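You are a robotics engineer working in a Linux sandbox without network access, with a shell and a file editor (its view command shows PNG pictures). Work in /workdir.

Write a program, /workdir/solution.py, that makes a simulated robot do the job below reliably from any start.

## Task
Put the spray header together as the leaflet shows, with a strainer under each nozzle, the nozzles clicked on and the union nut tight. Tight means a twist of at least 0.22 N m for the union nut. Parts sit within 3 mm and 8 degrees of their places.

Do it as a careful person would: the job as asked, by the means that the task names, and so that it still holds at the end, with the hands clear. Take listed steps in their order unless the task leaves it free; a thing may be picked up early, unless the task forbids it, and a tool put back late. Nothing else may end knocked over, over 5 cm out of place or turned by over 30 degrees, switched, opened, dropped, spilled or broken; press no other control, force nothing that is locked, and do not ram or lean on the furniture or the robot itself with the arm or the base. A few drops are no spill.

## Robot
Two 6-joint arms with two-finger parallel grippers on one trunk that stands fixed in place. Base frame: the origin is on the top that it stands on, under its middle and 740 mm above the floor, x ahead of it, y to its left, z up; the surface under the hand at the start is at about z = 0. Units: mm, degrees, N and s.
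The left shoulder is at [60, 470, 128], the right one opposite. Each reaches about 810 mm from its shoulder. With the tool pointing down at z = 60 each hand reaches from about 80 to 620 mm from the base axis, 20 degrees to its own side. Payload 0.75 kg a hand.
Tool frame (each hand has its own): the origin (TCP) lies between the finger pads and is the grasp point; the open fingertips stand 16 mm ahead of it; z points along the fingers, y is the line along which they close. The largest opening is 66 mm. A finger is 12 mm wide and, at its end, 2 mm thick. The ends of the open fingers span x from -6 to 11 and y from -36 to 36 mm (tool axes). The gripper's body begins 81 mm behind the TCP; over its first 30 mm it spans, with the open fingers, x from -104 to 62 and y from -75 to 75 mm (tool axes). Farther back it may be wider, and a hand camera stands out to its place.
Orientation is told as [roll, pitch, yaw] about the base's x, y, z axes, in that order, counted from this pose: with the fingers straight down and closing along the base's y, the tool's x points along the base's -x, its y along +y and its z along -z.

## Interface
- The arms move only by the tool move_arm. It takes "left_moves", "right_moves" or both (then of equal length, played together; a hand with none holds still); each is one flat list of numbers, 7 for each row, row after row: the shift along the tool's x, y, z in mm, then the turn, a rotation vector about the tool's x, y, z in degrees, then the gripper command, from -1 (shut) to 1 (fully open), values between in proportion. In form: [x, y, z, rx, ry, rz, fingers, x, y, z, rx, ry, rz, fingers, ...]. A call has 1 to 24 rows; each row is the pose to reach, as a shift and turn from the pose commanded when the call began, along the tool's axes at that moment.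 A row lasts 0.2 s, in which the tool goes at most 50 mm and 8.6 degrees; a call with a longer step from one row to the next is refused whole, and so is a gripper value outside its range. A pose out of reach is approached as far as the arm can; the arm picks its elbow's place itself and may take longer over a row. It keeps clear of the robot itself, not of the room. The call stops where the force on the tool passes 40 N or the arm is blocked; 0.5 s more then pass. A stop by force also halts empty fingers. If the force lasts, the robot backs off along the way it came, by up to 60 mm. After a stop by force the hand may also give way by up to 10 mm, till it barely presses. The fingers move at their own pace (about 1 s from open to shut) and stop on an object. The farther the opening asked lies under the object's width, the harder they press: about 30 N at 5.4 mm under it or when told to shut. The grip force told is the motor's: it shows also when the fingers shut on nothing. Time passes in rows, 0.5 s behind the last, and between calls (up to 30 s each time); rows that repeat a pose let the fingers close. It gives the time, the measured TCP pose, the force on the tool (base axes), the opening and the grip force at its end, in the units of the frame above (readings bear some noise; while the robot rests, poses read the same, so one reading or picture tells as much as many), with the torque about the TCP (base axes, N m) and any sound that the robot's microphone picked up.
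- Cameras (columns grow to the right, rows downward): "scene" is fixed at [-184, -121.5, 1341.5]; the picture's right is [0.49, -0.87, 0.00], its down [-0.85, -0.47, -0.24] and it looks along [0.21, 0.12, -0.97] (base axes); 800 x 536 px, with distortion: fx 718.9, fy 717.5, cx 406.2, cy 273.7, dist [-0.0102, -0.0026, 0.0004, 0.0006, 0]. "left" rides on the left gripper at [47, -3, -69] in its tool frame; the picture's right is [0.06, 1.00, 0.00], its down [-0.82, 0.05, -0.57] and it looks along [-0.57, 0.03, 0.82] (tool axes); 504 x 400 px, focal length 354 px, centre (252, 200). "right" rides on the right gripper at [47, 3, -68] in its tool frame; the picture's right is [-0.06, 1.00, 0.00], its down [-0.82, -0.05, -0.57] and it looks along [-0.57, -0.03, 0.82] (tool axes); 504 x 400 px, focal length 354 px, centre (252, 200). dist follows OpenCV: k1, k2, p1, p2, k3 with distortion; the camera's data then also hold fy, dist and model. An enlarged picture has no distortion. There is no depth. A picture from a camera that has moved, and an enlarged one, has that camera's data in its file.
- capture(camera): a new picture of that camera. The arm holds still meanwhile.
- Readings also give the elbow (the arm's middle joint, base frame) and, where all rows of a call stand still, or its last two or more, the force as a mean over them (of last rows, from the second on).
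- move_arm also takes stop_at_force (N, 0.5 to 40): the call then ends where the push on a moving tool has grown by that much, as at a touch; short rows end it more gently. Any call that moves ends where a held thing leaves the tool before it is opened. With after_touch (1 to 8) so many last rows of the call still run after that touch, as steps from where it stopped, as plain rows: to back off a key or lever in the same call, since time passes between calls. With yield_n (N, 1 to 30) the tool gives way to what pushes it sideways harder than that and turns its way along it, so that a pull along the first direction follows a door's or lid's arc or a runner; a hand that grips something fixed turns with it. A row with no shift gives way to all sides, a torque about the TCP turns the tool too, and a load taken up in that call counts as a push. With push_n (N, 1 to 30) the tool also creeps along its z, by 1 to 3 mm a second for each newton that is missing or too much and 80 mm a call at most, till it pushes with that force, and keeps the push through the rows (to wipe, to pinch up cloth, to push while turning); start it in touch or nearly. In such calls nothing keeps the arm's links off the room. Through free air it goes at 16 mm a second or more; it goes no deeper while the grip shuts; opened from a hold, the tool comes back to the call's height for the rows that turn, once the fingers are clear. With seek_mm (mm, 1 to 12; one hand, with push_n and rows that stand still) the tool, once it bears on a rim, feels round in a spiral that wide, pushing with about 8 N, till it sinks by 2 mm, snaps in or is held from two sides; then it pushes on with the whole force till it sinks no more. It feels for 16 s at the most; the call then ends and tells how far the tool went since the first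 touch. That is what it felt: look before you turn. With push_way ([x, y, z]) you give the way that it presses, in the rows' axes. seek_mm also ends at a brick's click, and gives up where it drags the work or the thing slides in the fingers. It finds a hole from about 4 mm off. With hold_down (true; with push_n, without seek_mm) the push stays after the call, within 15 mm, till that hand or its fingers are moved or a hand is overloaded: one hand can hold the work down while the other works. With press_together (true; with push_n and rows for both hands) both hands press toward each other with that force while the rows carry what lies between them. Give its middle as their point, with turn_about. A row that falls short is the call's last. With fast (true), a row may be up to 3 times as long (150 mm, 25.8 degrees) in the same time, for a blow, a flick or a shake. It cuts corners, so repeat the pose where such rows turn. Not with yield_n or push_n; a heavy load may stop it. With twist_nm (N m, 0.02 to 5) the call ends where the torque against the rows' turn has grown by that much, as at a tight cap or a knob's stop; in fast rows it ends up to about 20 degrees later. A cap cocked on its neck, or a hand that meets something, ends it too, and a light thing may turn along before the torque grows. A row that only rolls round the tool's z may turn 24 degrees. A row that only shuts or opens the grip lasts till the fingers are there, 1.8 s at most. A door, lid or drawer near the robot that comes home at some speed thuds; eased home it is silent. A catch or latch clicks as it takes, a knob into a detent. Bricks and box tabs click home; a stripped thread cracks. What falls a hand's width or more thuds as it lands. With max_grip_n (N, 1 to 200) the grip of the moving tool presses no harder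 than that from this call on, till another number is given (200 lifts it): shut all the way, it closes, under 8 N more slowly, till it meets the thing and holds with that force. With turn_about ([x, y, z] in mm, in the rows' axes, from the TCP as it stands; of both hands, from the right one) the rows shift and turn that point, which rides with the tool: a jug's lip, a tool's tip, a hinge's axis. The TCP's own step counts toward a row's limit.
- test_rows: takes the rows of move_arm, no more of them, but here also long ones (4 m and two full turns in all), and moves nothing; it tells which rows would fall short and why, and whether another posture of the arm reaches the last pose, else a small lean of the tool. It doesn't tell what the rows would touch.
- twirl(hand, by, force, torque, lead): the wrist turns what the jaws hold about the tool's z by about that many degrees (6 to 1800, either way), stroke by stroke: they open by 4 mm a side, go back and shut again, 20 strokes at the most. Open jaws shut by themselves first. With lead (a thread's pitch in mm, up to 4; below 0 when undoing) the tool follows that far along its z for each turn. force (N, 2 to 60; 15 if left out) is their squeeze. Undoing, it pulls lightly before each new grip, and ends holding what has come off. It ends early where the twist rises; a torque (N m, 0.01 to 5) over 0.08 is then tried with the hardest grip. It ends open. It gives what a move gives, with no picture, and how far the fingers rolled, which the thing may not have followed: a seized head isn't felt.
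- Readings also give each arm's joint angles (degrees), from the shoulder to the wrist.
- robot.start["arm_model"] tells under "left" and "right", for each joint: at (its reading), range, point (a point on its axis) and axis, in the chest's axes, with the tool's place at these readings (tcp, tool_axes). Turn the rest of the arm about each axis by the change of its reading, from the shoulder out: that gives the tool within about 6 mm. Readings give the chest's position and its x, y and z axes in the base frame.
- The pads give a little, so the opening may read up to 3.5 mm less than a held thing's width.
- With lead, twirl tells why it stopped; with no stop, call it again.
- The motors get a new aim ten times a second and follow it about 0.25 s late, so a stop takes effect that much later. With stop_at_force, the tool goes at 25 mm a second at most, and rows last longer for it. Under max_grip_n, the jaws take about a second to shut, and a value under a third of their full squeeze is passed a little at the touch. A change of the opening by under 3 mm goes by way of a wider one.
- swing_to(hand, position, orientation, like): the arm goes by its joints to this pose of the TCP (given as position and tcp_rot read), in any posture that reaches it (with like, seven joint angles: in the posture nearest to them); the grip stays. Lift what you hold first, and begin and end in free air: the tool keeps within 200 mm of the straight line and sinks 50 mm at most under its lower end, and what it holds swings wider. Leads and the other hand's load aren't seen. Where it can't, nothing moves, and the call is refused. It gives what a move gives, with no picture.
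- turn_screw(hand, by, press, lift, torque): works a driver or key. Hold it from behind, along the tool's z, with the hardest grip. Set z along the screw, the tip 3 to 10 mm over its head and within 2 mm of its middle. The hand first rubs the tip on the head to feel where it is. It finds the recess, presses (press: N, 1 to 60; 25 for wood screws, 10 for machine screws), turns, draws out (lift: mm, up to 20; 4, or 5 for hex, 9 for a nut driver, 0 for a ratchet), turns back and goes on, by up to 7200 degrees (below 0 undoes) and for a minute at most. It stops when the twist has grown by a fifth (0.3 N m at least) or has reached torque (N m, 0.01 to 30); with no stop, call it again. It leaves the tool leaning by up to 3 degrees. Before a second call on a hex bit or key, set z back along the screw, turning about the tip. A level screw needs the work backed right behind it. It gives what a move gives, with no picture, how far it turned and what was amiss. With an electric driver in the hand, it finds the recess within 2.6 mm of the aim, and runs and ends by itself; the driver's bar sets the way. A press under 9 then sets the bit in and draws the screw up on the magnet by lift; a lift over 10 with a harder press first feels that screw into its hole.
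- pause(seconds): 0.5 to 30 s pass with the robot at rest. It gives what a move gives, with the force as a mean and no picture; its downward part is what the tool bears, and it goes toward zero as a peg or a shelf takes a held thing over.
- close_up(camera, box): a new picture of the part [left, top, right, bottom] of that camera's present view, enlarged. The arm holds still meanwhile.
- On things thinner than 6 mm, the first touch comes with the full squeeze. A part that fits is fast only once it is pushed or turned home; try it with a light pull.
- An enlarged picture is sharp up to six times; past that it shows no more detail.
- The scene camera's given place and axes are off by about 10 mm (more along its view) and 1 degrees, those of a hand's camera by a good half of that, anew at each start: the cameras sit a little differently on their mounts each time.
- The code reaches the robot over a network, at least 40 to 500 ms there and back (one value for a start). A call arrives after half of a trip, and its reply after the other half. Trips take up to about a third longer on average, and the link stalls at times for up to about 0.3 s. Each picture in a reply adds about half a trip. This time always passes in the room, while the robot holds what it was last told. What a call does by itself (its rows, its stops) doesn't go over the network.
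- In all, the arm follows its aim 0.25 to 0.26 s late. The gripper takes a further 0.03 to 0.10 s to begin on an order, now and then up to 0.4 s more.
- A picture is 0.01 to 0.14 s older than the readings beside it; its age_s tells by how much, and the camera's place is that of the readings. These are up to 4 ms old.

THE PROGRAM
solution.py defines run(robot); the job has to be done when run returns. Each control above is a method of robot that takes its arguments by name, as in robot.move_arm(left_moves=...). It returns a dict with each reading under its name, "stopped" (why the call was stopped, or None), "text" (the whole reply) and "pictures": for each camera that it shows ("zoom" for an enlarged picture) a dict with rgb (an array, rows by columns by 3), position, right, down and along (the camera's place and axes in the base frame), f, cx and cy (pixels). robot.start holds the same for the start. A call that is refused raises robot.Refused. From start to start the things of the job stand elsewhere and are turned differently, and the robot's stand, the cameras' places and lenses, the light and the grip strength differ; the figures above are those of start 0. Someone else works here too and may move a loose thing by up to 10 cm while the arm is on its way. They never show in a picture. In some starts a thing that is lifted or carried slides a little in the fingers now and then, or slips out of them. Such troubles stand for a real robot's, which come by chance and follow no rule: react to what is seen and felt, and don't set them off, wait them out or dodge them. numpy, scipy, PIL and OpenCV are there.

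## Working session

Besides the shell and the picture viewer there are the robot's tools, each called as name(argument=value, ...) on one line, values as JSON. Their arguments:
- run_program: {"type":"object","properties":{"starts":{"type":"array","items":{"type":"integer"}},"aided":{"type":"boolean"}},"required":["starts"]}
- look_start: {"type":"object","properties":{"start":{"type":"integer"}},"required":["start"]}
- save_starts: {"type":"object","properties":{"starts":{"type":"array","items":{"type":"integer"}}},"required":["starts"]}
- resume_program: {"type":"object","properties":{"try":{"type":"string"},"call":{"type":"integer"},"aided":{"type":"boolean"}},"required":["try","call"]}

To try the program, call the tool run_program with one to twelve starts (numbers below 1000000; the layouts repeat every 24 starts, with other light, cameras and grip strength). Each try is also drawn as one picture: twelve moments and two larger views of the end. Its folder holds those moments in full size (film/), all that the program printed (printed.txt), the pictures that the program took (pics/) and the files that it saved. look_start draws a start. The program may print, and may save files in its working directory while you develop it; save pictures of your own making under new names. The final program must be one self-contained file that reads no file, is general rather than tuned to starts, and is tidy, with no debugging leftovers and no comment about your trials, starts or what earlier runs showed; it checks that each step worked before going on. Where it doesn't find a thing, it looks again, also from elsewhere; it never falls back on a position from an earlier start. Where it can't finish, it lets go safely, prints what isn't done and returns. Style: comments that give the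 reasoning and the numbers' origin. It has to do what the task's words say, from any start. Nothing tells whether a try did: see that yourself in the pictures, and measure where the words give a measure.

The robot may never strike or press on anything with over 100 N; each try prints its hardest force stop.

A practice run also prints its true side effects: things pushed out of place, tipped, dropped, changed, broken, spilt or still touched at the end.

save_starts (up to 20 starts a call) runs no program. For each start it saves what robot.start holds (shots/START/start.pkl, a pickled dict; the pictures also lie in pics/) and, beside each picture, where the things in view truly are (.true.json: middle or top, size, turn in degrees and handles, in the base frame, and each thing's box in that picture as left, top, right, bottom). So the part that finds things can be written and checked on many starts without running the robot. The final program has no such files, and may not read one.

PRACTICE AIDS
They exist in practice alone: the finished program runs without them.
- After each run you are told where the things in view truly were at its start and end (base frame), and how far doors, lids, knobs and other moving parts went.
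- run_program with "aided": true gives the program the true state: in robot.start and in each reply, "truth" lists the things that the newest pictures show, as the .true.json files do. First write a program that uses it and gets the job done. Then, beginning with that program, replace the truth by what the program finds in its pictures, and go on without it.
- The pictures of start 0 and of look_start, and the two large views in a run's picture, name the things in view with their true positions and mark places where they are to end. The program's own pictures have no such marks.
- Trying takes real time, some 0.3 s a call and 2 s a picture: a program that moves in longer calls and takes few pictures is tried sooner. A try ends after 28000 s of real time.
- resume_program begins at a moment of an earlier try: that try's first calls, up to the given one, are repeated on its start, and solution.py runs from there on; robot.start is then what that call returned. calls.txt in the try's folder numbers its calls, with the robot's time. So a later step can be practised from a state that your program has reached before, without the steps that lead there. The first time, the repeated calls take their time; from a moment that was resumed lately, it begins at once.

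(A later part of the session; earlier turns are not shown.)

View /workdir/runs/054_start885790/film.png

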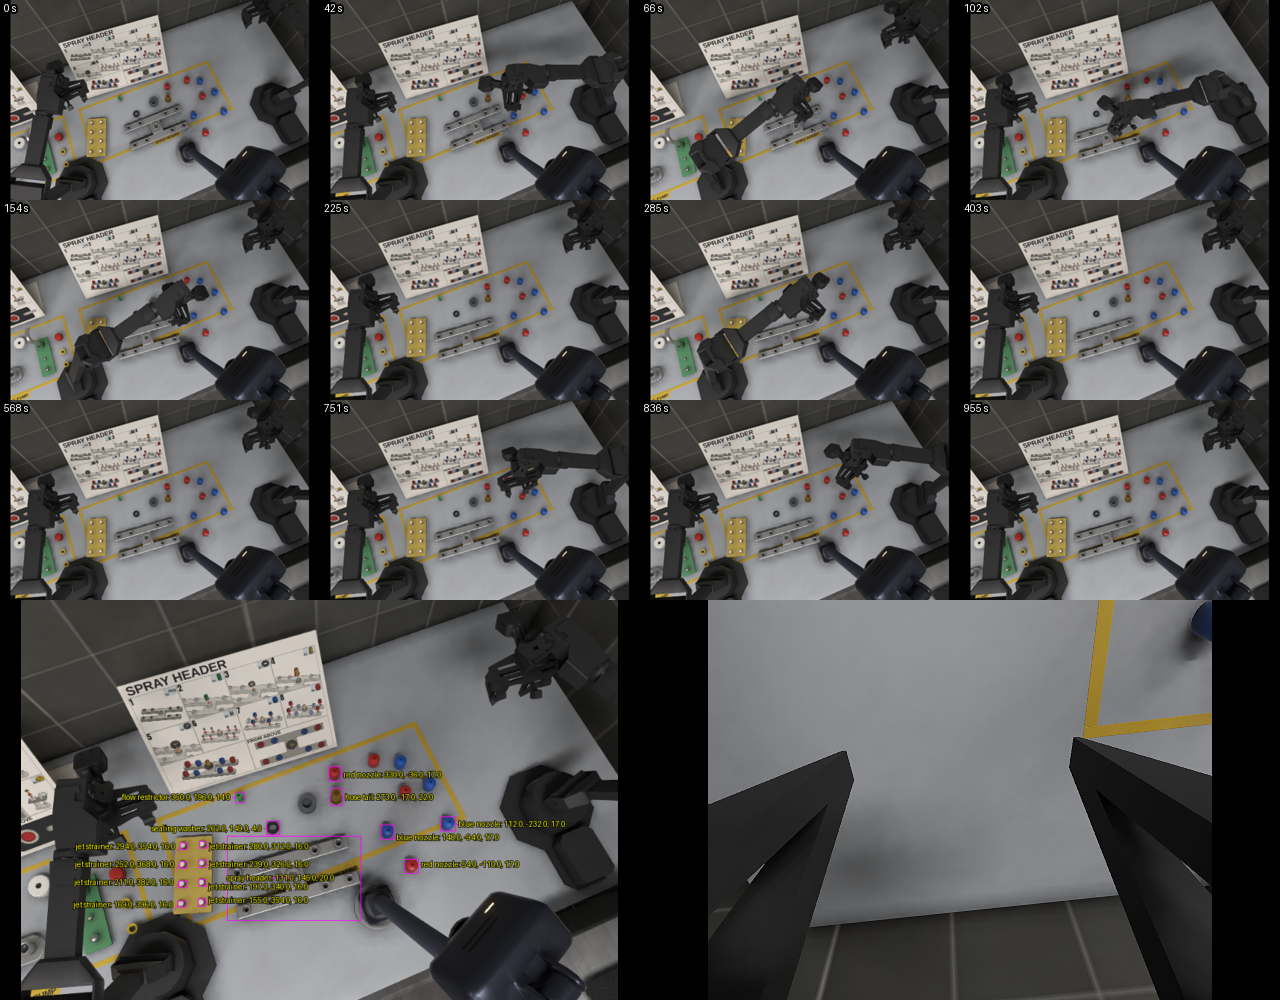

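View /workdir/runs/054_start271588/film.png

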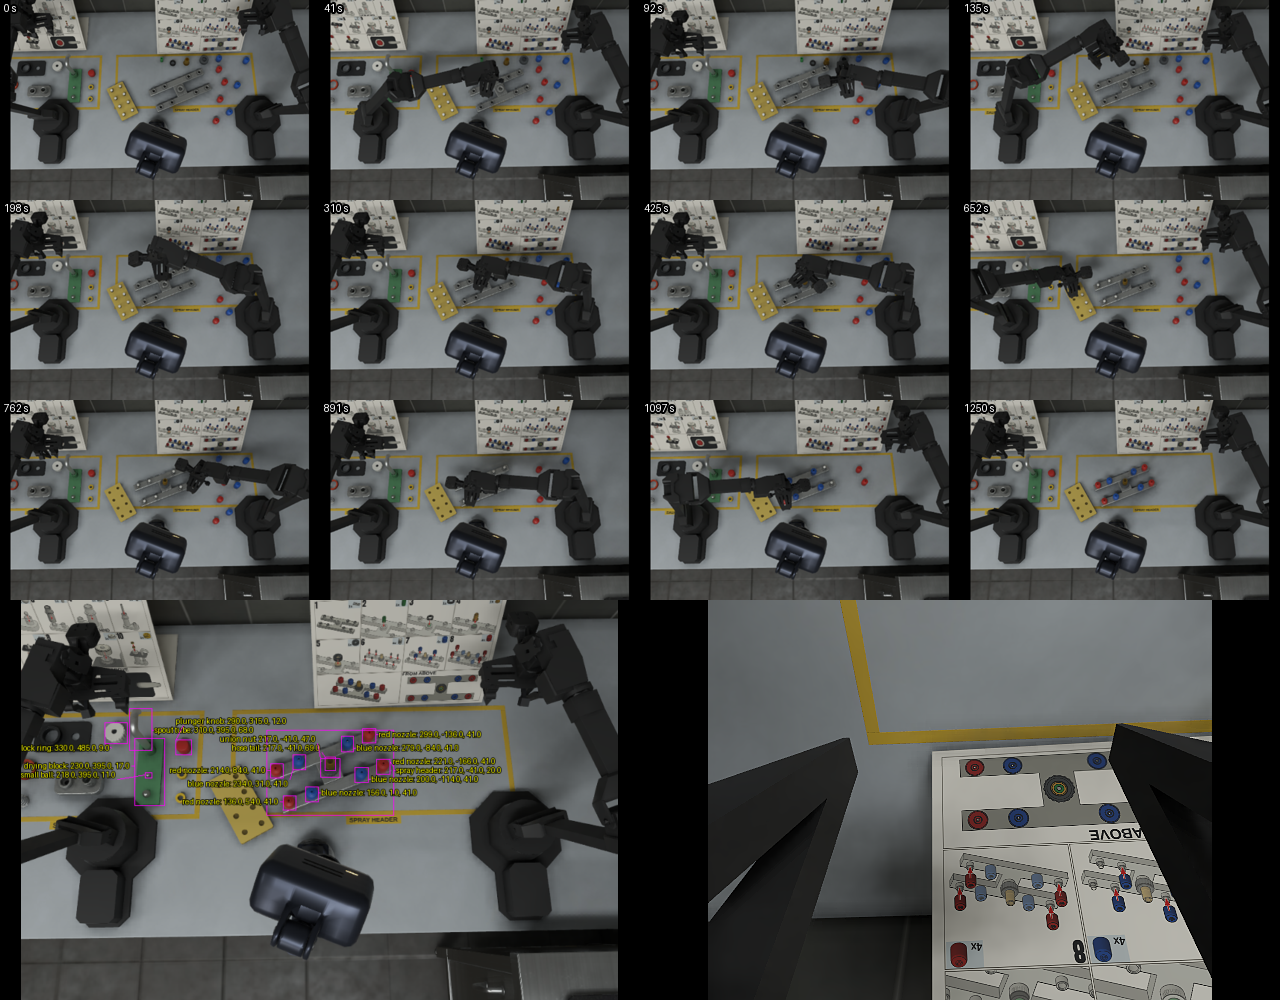

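```bash
cd /workdir; sed -n 60,150p src/c_cal.py; grep -n "def spot_header" -B62 -A50 src/b_view.py | cut -d- -f2-; ls runs/054_start885790/pics | head -80 | tr '\n' ' '
```

```text
def overlook(arms, arm, pose):
    """A view from a pose high over the table, between wide open fingers and with the other arm out of the way."""
    withdraw(arms[arm is arms[0]])
    travel(arm, pose, opening=66)
    return arm.look()


def find_header(arms, tops=(EMPTY_PORT,)):
    """The header's rough place, and the view that shows it."""
    for x, y, yaw in ((210, 40, 0), (210, -80, 0), (230, 130, -30), (230, -130, 30), (290, 40, 0), (170, -40, 60),
                      (170, 40, -60), (290, -60, 0), (220, 200, -70), (220, -200, 70)):
        arm = arms[y < 0]
        view = overlook(arms, arm, aim(arm, np.array([x, y, 0]), 355, [0, 8, yaw]))
        spotted = spot_header(view, tops=tops)
        if spotted:
            return spotted[0], view
    raise Trouble("the header was not found")


# Calibration

def measure_mouths(view, header, half):
    """The pixels of the mouths that show well, within `half` mm of where they are expected."""
    near = {k: mouth for k, mouth in enumerate(mouths(header))
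            if view.shows(mouth) and span(mouth, view.eye) < 1.1 * (view.eye[2] - mouth[2])}
    shapes, shift, seen = [PORT] * 8 + [INLET], np.zeros(3), {}
    if near and half > 5:       # far off: first one shift for them all
        outlines = [view.visible(shapes[k].outline(mouth, UP, view.eye)) for k, mouth in near.items()]
        shifts = grid(half, 1.0)
        shift, half = shifts[view.match([np.vstack(part)[::2] for part in zip(*outlines)], shifts).argmax()], 5
    for k, mouth in near.items():
        place, match, share = view.locate(shapes[k], mouth + shift, half)
        if match > 0.45 and share > 0.9:
            seen[k] = view.pixels(place)
    return seen


# Views of the header for the left arm: distance, roll, pitch, yaw, shift along y. The right arm's are
# their mirror images. Each wrist joint swings widely, so that its error can be told from the others.
ROUND = [(310, 0, 8, 0, 0), (300, -12, 12, 30, 0), (240, 10, -5, 70, 0), (160, 0, 0, 100, 30), (170, -8, 8, 20, 60),
         (240, 14, -5, -10, 0), (160, 0, 0, -30, -30), (290, 0, 14, -70, 20), (160, 8, 0, -100, 80),
         (240, -12, -8, -140, 30), (170, 0, 0, -170, 60)]


def gauge(arms, header):
    """One round of each arm over the header; its place, or None where the views do not agree."""
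    sightings, fingers = [], {}
    for arm, other in (arms, arms[::-1]):
        withdraw(other)
        views = []
        for distance, roll, pitch, yaw, shift in ROUND:
            point = np.array([header[0], header[1] + shift * arm.side, 36])
            arm.move(aim(arm, point, distance, [roll * arm.side, pitch, yaw * arm.side]))
            view = arm.look()
            views.append(view)
            spotted = spot_header(view, header)
            sightings.append((view, spotted[1] if spotted else measure_mouths(view, header, 24)))
            if sightings[-1][1]:
                header, _ = fit_arms(arms, header, sightings, fingers)
            elif len(views) > 2 and not any(seen for _, seen in sightings[-3:]):
                return None
        fingers[arm] = views[0], spot_fingers(views)
    for half in (10, 3, 1.5):
        header, _ = fit_arms(arms, header, sightings, fingers)
        sightings = [(view, measure_mouths(view, header, half)) for view, _ in sightings]
    header, misses = fit_arms(arms, header, sightings, fingers)
    note("gauge", header, np.percentile(abs(misses), [50, 90, 99]), [len(s) for v, s in sightings])
    blank = sum(not seen for _, seen in sightings)
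    return header if blank <= 3 and np.percentile(abs(misses), 90) < 1 else None


def calibrate(arms):
    """Finds how far the arms and their cameras truly stand from their readings, with the header as gauge.

    If the views disagree, the header has been moved meanwhile, and it all starts anew.
    """
    for _ in range(4):
        try:
            for arm in arms:
                arm.errors = np.zeros(24)
                withdraw(arm)
            header = gauge(arms, find_header(arms)[0])
            if header is not None:
                return header
        except Trouble as trouble:
            print(f"Looking again, as {trouble}.")
    raise Trouble("the cameras could not be calibrated on the header")
        eye = frame @ (eye - foot)
        points, tangents = [], []
        for r, z in self.rims:
            a = np.linspace(0, 2 * np.pi, int(8 + 4 * r), endpoint=False)
            if z == self.soft:
                a = a[eye[0] * np.cos(a) < r]
            points.append(np.c_[r * np.cos(a), r * np.sin(a), np.full(len(a), z)])
            tangents.append(np.c_[-np.sin(a), np.cos(a), 0 * a])
        for (r0, z0), (r1, z1) in zip(self.outer, self.outer[1:]):
            cosine = (r0 + (r1 - r0) * (eye[2] - z0) / max(z1 - z0, 1e-6)) / eye[0]
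            if z1 - z0 > 2.5 and z0 >= 0 and z1 <= self.rims[:, 1].max() and abs(cosine) < 0.9:
                count = int((z1 - z0) * min(0.7, 1.5 * eye[0] / np.linalg.norm(eye)))       # fewer when seen end on
                share = (np.arange(count)[:, None] + 0.5) / max(count, 1)
                for sine in np.sqrt(1 - cosine ** 2) * np.array([-1, 1]):
                    low, high = (np.array([r * cosine, r * sine, z]) for r, z in ((r0, z0), (r1, z1)))
                    points.append(low + share * (high - low))
                    tangents.append(unit(high - low) + 0 * share)
        points, tangents = np.vstack(points), np.vstack(tangents)
        steps = np.array([0.7, 1.4, 2.2, 3.2, 4.5, 6, 8, 11, 14, 18, 23, 29, 36])[:, None, None]
        seen = ~self.solid(points + steps * unit(eye - points)).any(0)
        return foot + points[seen] @ frame, tangents[seen] @ frame


def candidates(view, z, radii, mask=None, probe=0):
    """Places at height z where a view shows circles of these radii, and how clearly.

    With a mask, the share of it on a circle of radius `probe` counts too.
    """
    scale, reach = 1.5, 1.1 * (view.eye[2] - z)
    corners = view.ground(SIZE * [[0, 0], [0, 1], [1, 0], [1, 1]], z)[:, :2]
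    low, high = (np.clip(c, view.eye[:2] - reach, view.eye[:2] + reach) for c in (corners.min(0), corners.max(0)))
    xy = np.stack(np.meshgrid(*(np.arange(a, b + 1, 1 / scale) for a, b in zip(low, high))), -1)
    uv = view.pixels(np.dstack([xy, np.full(xy.shape[:2], float(z))])).astype(np.float32)
    e = edge_field(cv2.remap(view.rgb, uv, None, cv2.INTER_CUBIC, borderMode=cv2.BORDER_REPLICATE))
    size = int(scale * (max(radii) + 2))
    x, y = np.meshgrid(*[np.arange(-size, size + 1) / scale] * 2)

    def circles(radii):
        weights = sum(np.exp(-(np.hypot(x, y) - r) ** 2) for r in radii)
        return weights / weights.sum()

    score = sum(cv2.filter2D(e[..., i] / (e[..., 2] + GRAIN / 2), -1, circles(radii) * wave(2 * np.arctan2(y, x)))
                for i, wave in enumerate((np.cos, np.sin)))
    if mask is not None:
        score *= cv2.filter2D(cv2.remap(mask, uv, None, cv2.INTER_LINEAR), -1, circles([probe]))
    peaks = (score == cv2.dilate(score, np.ones((17, 17)))) & (score > 0.2)
    order = np.argsort(-score[peaks])[:30]
    return xy[peaks][order], score[peaks][order]


# The header's sizes, measured in enlarged pictures. Mouths are counted from their top face.
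PORT = Shape([(10, -12), (10, 0)], [(6.5, -1), (7.5, 0)], rims=[(6.5, -1), (7.5, 0), (9.7, 0)])
INLET = Shape([(16, -12), (16, 0)], [(8.5, -1), (9.5, 0)], rims=[(8.5, -1), (9.5, 0), (15.7, 0)])
EMPTY_PORT = 36, (6.8, 9.7)     # height and radii of the circles that it shows from above
MOUTHS = np.array([[a, b, 36] for a in (-118, -62, 62, 118) for b in (-42, 42)] + [[0, 0, 40]], float)


def mouths(header):
    """The eight ports and the inlet of a header that lies at (x, y, yaw)."""
    return MOUTHS @ turn([0, 0, header[2]]).T + at(header, 0)


240:def spot_header(view, guess=None, tops=(EMPTY_PORT,)):
    """The header's (x, y, yaw) in a view, and which port shows at which pixel; None if it is not there.

    The arm may still be off by degrees, so the pattern of ports may come out 8 % too large or small.
    """
    found, scores = (np.concatenate(part) for part in zip(*(candidates(view, z, radii) for z, radii in tops)))
    found, scores = found[scores > 0.33], scores[scores > 0.33]
    found, ports = found @ [1, 1j], MOUTHS[:8, :2] @ [1, 1j]
    a, b = np.triu_indices(len(found), 1)
    i, j = np.nonzero(~np.eye(8, dtype=bool))
    twists = (found[a] - found[b])[:, None] / (ports[i] - ports[j])
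    middles = found[a][:, None] - twists * ports[i]
    fits = abs(abs(twists) - 1) < 0.08
    if guess is not None:
        fits &= abs(middles - complex(*guess[:2])) < 55
        fits &= abs(np.angle(twists / np.exp(1j * np.radians(guess[2])))) < 0.25
    if not fits.any():
        return None
    twists, middles = twists[fits], middles[fits]
    gaps = abs((middles[:, None] + twists[:, None] * ports)[..., None] - found)
    best = (np.maximum(1 - (gaps.min(2) / 8) ** 2, 0) * scores[gaps.argmin(2)]).sum(1).argmax()
    hits = {k: found[gaps[best, k].argmin()] for k in range(8) if gaps[best, k].min() < 7}
    if len(hits) < (6 if guess is None else 5):
        return None
    header = np.array([middles[best].real, middles[best].imag, np.degrees(np.angle(twists[best]))])
    return header, {k: view.pixels(np.array([p.real, p.imag, 36])) for k, p in hits.items()}


def spot_fingers(views):
    """The pixels of both fingers' ends. In the median of many views only the fingers stay sharp."""
    view = views[0]
    grey = cv2.GaussianBlur(np.log(np.median([v.rgb for v in views], 0).mean(2).astype(np.float32) + 20), (0, 0), 0.7)
    ends = []
    for side in (-1, 1):
        corners = view.pixels(view.from_tool(finger_outline(view.width, side, 0.8)))
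        share = np.linspace(0.1, 0.9, 12)[:, None]
        points = np.vstack([corners[k] + share * (corners[k + 1] - corners[k]) for k in (0, 2, 3)])
        outward = np.repeat(unit(np.diff(corners, axis=0))[[0, 2, 3], ::-1] * [-side, side], 12, 0)
        shift = np.zeros(2)
        for half, step, gap in ((60, 1.5, 2.5), (2, 0.1, 0.8)):
            shifts = shift + grid(half, step)[:, :2]
            uv = points + shifts[:, None]
            contrast = np.tanh(sample(grey, uv + gap * outward) - sample(grey, uv - gap * outward))
            shift = shifts[contrast.mean(1).argmax()]
        ends.append(corners[2:4].mean(0) + shift)
    return np.array(ends)


# How far each unknown of an arm may be off: the joints' zeros, a share that changes with the
# angle (sine, cosine), and the camera's place and turn on its mount. Degrees and mm.
ERROR_SPREAD = np.repeat([3.0, 0.5, 0.5, 5.0, 0.7], [6, 6, 6, 3, 3])
000_left.json 000_left.png 000_right.json 000_right.png 000_scene.json 000_scene.png 005_left.json 005_left.png 009_right.json 009_right.png 013_left.json 013_left.png 017_right.json 017_right.png 021_left.json 021_left.png 025_right.json 025_right.png 029_left.json 029_left.png 031_left.json 031_left.png 033_left.json 033_left.png 036_left.json 036_left.png 038_left.json 038_left.png 041_left.json 041_left.png 043_left.json 043_left.png 045_left.json 045_left.png 048_left.json 048_left.png 051_left.json 051_left.png 053_left.json 053_left.png 059_right.json 059_right.png 061_right.json 061_right.png 064_right.json 064_right.png 066_right.json 066_right.png 069_right.json 069_right.png 071_right.json 071_right.png 074_right.json 074_right.png 076_right.json 076_right.png 079_right.json 079_right.png 081_right.json 081_right.png 083_right.json 083_right.png 089_right.json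 089_right.png 090_zoom.json 090_zoom.png 091_zoom.json 091_zoom.png 092_zoom.json 092_zoom.png 093_zoom.json 093_zoom.png 094_zoom.json 094_zoom.png 095_zoom.json 095_zoom.png 096_zoom.json 096_zoom.png 098_right.json 098_right.png 
```

```bash
cd /workdir; cat dev/off.py; cat runs/054_start885790/pics/005_left.json; ls runs/054_start885790/pics | grep -v "zoom\|json" | tr '\n' ' '; python3 - <<'E'
import cv2,numpy as np,glob
fs=[f for f in sorted(glob.glob('/workdir/runs/054_start885790/pics/*.png')) if 'zoom' not in f and '000_' not in f][:12]
ims=[]
for f in fs:
    im=cv2.imread(f); cv2.putText(im,f.split('/')[-1],(5,20),0,0.6,(0,255,255),2); ims.append(im)
cv2.imwrite('/workdir/tmp/m.png',np.vstack([np.hstack(ims[i:i+4]) for i in range(0,12,4)]))
E
sed -n 1,175p src/b_view.py; sed -n 290,330p src/b_view.py
```

```text
import sys; sys.path[:0]=['/workdir']; from lg import LOG
import sys,glob,pickle,os; sys.path[:0]=['/workdir']
from tools_montage import montage
exec(''.join(open(f).read() for f in sorted(glob.glob('/workdir/src/*.py'))))
np.set_printoptions(precision=2,suppress=True,linewidth=200)
def note(*a): print(*a)
class R_:
    class Refused(Exception): pass
def load(run,lo=0,hi=10**9):
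    L=LOG(run); r=R_(); r.start=L[0][2]
    arms={h:Arm(r,h) for h in('left','right')}; V=[]
    cal=[o['cal'] for _,_,o in L if o.get('cal')][-1]
    for h,a in arms.items(): a.errors=cal[h][0]
    for n,(nm,k,o) in enumerate(L):
        for h,a in arms.items():
            if h+'_position' in o and (n+3>=lo and n<=hi): a.take(o)
        if nm in('capture','close_up') and k['camera']!='scene' and lo<=n<=hi:
            p=dict(list(o['pictures'].values())[0]); p['rgb']=cv2.imdecode(p['rgb'],1); a=arms[k['camera']]; a.width=o['cal'][a.hand][1]
            v=View(a,p); v.n=n; v.truth=o.get('truth'); V.append(v)
    return arms,V,L
def draw(v,outs=(),s=1,box=None,col=(0,0,255)):
    im=v.rgb[:,:,::-1]; o=np.zeros(2)
    if box is not None: im=im[box[1]:box[3],box[0]:box[2]]; o=np.array(box[:2])
    im=cv2.resize(im,None,fx=s,fy=s,interpolation=cv2.INTER_CUBIC)
    for P in outs:
        for u in (v.pixels(P)-o+.5)*s-.5: cv2.circle(im,tuple(int(x*16) for x in u),8,col,-1,cv2.LINE_AA,4)
    return im
def views(run,want):
    L=LOG(run); r=R_(); r.start=L[0][2]; arms={h:Arm(r,h) for h in('left','right')}; last=None
    for nm,k,o in L[1:]:
        if 'left_position' in o: last=o
        if o['n'] in want and nm in('capture','close_up'):
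            a=arms[k['camera']]; a.take(last); a.errors,a.width=o['cal'][a.hand]
            p=dict(list(o['pictures'].values())[0]); p['rgb']=cv2.imdecode(p['rgb'],1); v=View(a,p); v.n=o['n']; v.truth=o.get('truth'); yield v
{"position": [141.8, 35.4, 342.1], "right": [-0.0593, 0.9978, 0.0267], "down": [0.8882, 0.0405, 0.4577], "along": [0.4557, 0.0509, -0.8887], "f": 353.8, "cx": 252.0, "cy": 200.0, "age_s": 0.064}000_left.png 000_right.png 000_scene.png 005_left.png 009_right.png 013_left.png 017_right.png 021_left.png 025_right.png 029_left.png 031_left.png 033_left.png 036_left.png 038_left.png 041_left.png 043_left.png 045_left.png 048_left.png 051_left.png 053_left.png 059_right.png 061_right.png 064_right.png 066_right.png 069_right.png 071_right.png 074_right.png 076_right.png 079_right.png 081_right.png 083_right.png 089_right.png 098_right.png 106_left.png 113_left.png 119_left.png 124_left.png 129_left.png 133_right.png 137_left.png 140_right.png 144_left.png 147_right.png 151_left.png 154_right.png 158_left.png 161_right.png 165_left.png 168_right.png 172_left.png 175_right.png 179_left.png 182_right.png 186_left.png 189_right.png 192_left.png 196_right.png 199_left.png 203_right.png 206_left.png 209_right.png 213_left.png 216_right.png 219_left.png 223_right.png 226_left.png 229_right.png 233_left.png 236_right.png 239_left.png 243_right.png 246_left.png 249_right.png 253_left.png 256_right.png 259_left.png 262_right.png 266_left.png 269_right.png 272_left.png 276_right.png 279_left.png 282_right.png 285_left.png 289_right.png 292_left.png 295_right.png 298_left.png 302_right.png 305_left.png 308_right.png 311_left.png 314_right.png 318_left.png 321_right.png 324_left.png 327_right.png 331_left.png 334_right.png 337_left.png 340_right.png 343_left.png 347_right.png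 350_left.png 353_right.png 356_left.png 359_right.png 363_left.png 366_right.png 369_left.png 372_right.png 375_left.png 378_right.png 382_left.png 385_right.png 388_left.png 391_right.png 394_left.png 398_right.png 401_left.png 404_right.png 407_left.png 410_right.png 413_left.png 417_right.png 420_left.png 423_right.png 426_left.png 429_right.png 432_left.png 436_right.png 439_left.png 442_right.png 445_left.png 448_right.png 451_left.png 454_right.png 458_left.png 461_right.png 464_left.png 467_right.png 470_left.png 473_right.png 476_left.png 480_right.png 483_left.png 486_right.png 

# Seeing

def sample(image, uv):
    """The image's values at the pixels uv (any shape); zero outside."""
    points = np.asarray(uv, np.float32).reshape(-1, 2)
    padded = np.zeros((len(points) // 512 * 512 + 512, 2), np.float32)
    padded[:len(points)] = points
    values = cv2.remap(image, padded.reshape(-1, 512, 2), None, cv2.INTER_LINEAR)
    return values.reshape(len(padded), -1)[:len(points)].reshape(np.shape(uv)[:-1] + image.shape[2:])


def edge_field(rgb):
    """Per pixel: edge strength times the cosine and sine of twice the edge's angle, and the strength.

    Doubling the angle makes it all one whether a rim shows light on dark or dark on light.
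    """
    g = cv2.GaussianBlur(np.log(rgb.astype(np.float32) + 20), (0, 0), 0.7)
    gx, gy = cv2.Scharr(g, cv2.CV_32F, 1, 0) / 32, cv2.Scharr(g, cv2.CV_32F, 0, 1) / 32
    return np.dstack([(gx * gx - gy * gy).mean(2), (2 * gx * gy).mean(2), (gx * gx + gy * gy).mean(2)])


SIZE = np.array([504, 400])     # of the hands' pictures
GRAIN = 0.012 ** 2      # edge strength that the cameras' grain alone reaches


def grid(half, step, first=(1, 0, 0), second=(0, 1, 0)):
    """Shifts on a square grid in the plane of two directions."""
    a = np.arange(-round(half / step), round(half / step) + 1) * step
    return (a[:, None, None] * np.array(first, float) + a[None, :, None] * np.array(second, float)).reshape(-1, 3)


def finger_outline(width, side, length=1.0):
    """A finger's silhouette from the hand's camera, in tool axes: outer edge, end, inner edge."""
    corners = np.array([[5 + 2.3 * length, 1.5 + 8.7 * length, -15 * length], [5, 1.5, 0], [5, 0, 0], [-5, 0, 0],
                        [-5 - 5.2 * length, 1.45 * length, -15 * length]])
    return TIP + (corners + [0, width / 2, 0]) * [1, side, 1]


class View:
    """A picture from a hand's camera, placed by the arm's calibration."""

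    def __init__(self, arm, picture):
        self.arm, self.width, self.grip = arm, arm.width, arm.grip
        self.rgb, self.f = picture["rgb"], picture["f"]
        self.mid = np.array([picture["cx"], picture["cy"]]) - 0.5
        R = picture_axes(picture) @ arm.mount[1].T
        q = arm.solve(picture["position"] - R @ arm.mount[0], R, arm.q, true=False)
        self.q = arm.q if q is None else q
        self.edges, self.tints = edge_field(self.rgb), None
        self.update()

    def update(self):
        """Takes over the arm's latest calibration, and masks out the fingers and what they hold."""
        self.eye, self.R = self.arm.camera(self.q)
        self.tip, self.tool, _ = self.arm.frame(self.q)
        self.free = np.ones(self.rgb.shape[:2], np.float32)
        for side in (-1, 1):
            corners = self.pixels(self.from_tool(finger_outline(self.width - 1.5, side, 3.5) + [0.7, 0, 0.7]))
            below = [[corners[-1, 0], 9999], [side * 9999, 9999], [side * 9999, corners[0, 1]]]
            cv2.fillPoly(self.free, [np.round(np.vstack([corners, below])).astype(np.int32)], 0)
        if self.grip:
            self.hide(self.grip.kind.shape, self.tip + self.tool @ self.grip.foot, self.tool @ self.grip.axis())
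            self.free = cv2.erode(self.free, np.ones((7, 7)))

    def hide(self, shape, foot, axis):
        points, _ = shape.outline(foot, axis, self.eye)
        cv2.fillConvexPoly(self.free, cv2.convexHull(self.pixels(points).astype(np.int32)), 0)

    def from_tool(self, points):
        return self.tip + (points - TIP) @ self.tool.T

    def pixels(self, points):
        v = (points - self.eye) @ self.R
        return self.mid + self.f * v[..., :2] / np.maximum(v[..., 2:], 1e-3)

    def ground(self, uv, z):
        """Where the rays of the pixels uv meet the height z."""
        uv = np.asarray(uv, float)
        rays = np.concatenate([(uv - self.mid) / self.f, np.ones(uv.shape[:-1] + (1,))], -1) @ self.R.T
        return self.eye + rays * (z - self.eye[2]) / np.minimum(rays[..., 2:], -1e-3)

    def shows(self, points):
        return sample(self.free, self.pixels(points)) > 0.99

    def zoom(self, points):
        """An enlarged picture of what lies round these points; the arm must still stand where it stood."""
        uv = self.pixels(points)
        middle = (uv.min(0) + uv.max(0)) / 2
        half = np.clip((np.ptp(uv, axis=0) / SIZE).max() * 0.6, 1 / 12, 1 / 2) * SIZE      # sharp up to six times
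        middle = np.clip(middle, half, SIZE - half)
        return self.arm.look(np.ravel([middle - half, middle + half]).astype(int).tolist())

    def match(self, outline, shifts, sharp=False):
        """How well the picture's edges run along an outline (points, tangents) at each shift: -1 to 1.

        With sharp, strong edges count more, which makes the peak narrow.
        """
        points, tangents = outline
        tx, ty = unit(self.pixels(points + 0.1 * tangents) - self.pixels(points)).T.astype(np.float32)
        e = sample(self.edges, self.pixels(points + shifts[:, None]))
        along = (e[..., 0] * (ty * ty - tx * tx) - e[..., 1] * 2 * tx * ty) / (e[..., 2] + GRAIN)
        return (along * e[..., 2] ** 0.25 if sharp else along).mean(1)

    def visible(self, outline):
        keep = self.shows(outline[0])
        return outline[0][keep], outline[1][keep]

    def locate(self, shape, foot, half, axis=UP, plane=((1, 0, 0), (0, 1, 0))):
        """Best place of a shape within `half` mm of foot: its foot, the match and the share in view."""
        coarse = max(0.3, 1.1 * np.linalg.norm(foot - self.eye) / self.f)      # about a pixel
        for size, step in ((half, coarse), (coarse * 1.5, coarse / 3), (coarse / 2, coarse / 10)):
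            whole = shape.outline(foot, axis, self.eye)
            seen = self.visible(whole)
            if len(seen[0]) < 12:
                return foot, 0.0, 0.0
            shifts = grid(size, step, *plane)
            shift = shifts[self.match(seen, shifts, sharp=size != half).argmax()]
            foot = foot + shift
        return foot, float(self.match(seen, shift[None])[0]), len(seen[0]) / len(whole[0])

    def refine(self, shape, place, x, spread):
        """Draws a shape's outline onto the nearest edges, to a fraction of a pixel.

        place(x) gives its foot and axis; x starts close by, and is expected within `spread` of zero.
        """
        for reach in (0.8, 0.5, 0.3):
            foot, axis = place(x)
            points, tangents = shape.outline(foot, axis, self.eye)
            uv = self.pixels(points)
            normals = unit(self.pixels(points + 0.1 * tangents) - uv)[:, ::-1] * [1, -1]
            steps = np.linspace(-1, 1, 61) * max(1.2, reach * self.f / np.linalg.norm(foot - self.eye))
            one, other = (sample(self.rgb.astype(np.float32), uv[:, None] + (steps[:, None] + gap) * normals[:, None])
                          for gap in (-0.8, 0.8))
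            contrast = np.linalg.norm(one - other, axis=2)
            best = contrast.argmax(1)
            weights = 0.5 * np.tanh(contrast.max(1) / 25) * (best % 60 > 0)

            def costs(x):
                new_foot, new_axis = place(x)
                moved = new_foot + (points - foot) @ turn(np.degrees(np.cross(new_axis, axis)))
                m = 2 * (((self.pixels(moved) - uv) * normals).sum(1) - steps[best])
                return np.r_[weights * np.sign(m) * np.sqrt(np.log1p(m * m)), x / spread]

            x = least_squares(costs, x, max_nfev=10).x
        return x


class Shape:
    """A turned part: outer and inner radius over the height, as lists of (radius, height).

    rims: the corners that show as edges. soft: a rounded one, which shows only against the background.
    """

    def __init__(self, outer, inner=((0, 0),), rims=None, soft=None):
        self.outer, self.inner, self.soft = np.array(outer, float), np.array(inner, float), soft
        self.radius, self.height = self.outer.max(0)
        self.rims = np.array(rims if rims else [rim for rim in (*outer, *inner) if rim[0]], float)

    def above(self, z):
        """What sticks out of a hole this deep."""
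        outer = [(np.interp(z, *self.outer.T[::-1]), z), *self.outer[self.outer[:, 1] > z]]
        return Shape(outer, self.inner, list(self.rims[self.rims[:, 1] > z]))

    def solid(self, points):
        """Which points, in its own axes, lie in its material."""
        r, z = np.hypot(points[..., 0], points[..., 1]), points[..., 2]
        outer, inner = (np.interp(z, *profile.T[::-1]) for profile in (self.outer, self.inner))
        within = (z > self.outer[0, 1] + 0.2) & (z < self.height - 0.2)
        return within & (r < outer - 0.2) & (r > inner + 0.2 * np.sign(inner))

    def outline(self, foot, axis, eye):
        """Points and tangents of the rims and sides that are seen from the eye, about 1.3 mm apart."""
        rise = (eye - foot) @ axis
ERROR_SPREAD = np.repeat([3.0, 0.5, 0.5, 5.0, 0.7], [6, 6, 6, 3, 3])


def fit_arms(arms, header, sightings, fingers):
    """Fits both arms' errors and the header's place to sightings (view, {mouth: pixel}) and finger ends."""
    tables = []
    for arm in arms:
        rows = [(view, k, uv) for view, seen in sightings if view.arm is arm for k, uv in seen.items()]
        tables.append((np.array([v.q for v, _, _ in rows]), [k for _, k, _ in rows],
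                       np.array([(uv - v.mid) / v.f for v, _, uv in rows])))

    def misses(x):
        """Distances in mm between the rays and the things they should meet."""
        out = []
        for arm, errors, (q, which, rays) in zip(arms, x[3:].reshape(2, -1) * ERROR_SPREAD, tables):
            if which:
                eye, R = arm.camera(q, errors)
                v = np.einsum("ni,nij->nj", mouths(x[:3])[which] - eye, R)
                out.append(v[:, :2] - rays * v[:, 2:])
            if arm in fingers:
                view, ends = fingers[arm]
                v = TIP + np.outer([-1, 1], [0, view.width / 2, 0]) - arm.mount[0] - errors[18:21]
                v = v @ arm.mount[1] @ turn(errors[21:24])
                out.append(5 * (v[:, :2] - (ends - view.mid) / view.f * v[:, 2:]))     # weighs as many views
        return np.concatenate(out).ravel()

    def costs(x, scale):
        m = misses(x) / scale
        return np.r_[np.sign(m) * np.sqrt(np.log1p(m * m)) * scale / 0.3, x[3:]]

    x = np.r_[header, *(arm.errors / ERROR_SPREAD for arm in arms)]
    for scale in (20, 3, 0.6):       # outliers count less and less
        x = least_squares(costs, x, args=(scale,), max_nfev=8).x
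    for arm, errors in zip(arms, x[3:].reshape(2, -1) * ERROR_SPREAD):
        arm.errors = errors
    for view, _ in sightings:
        view.update()
    return x[:3], misses(x)
```

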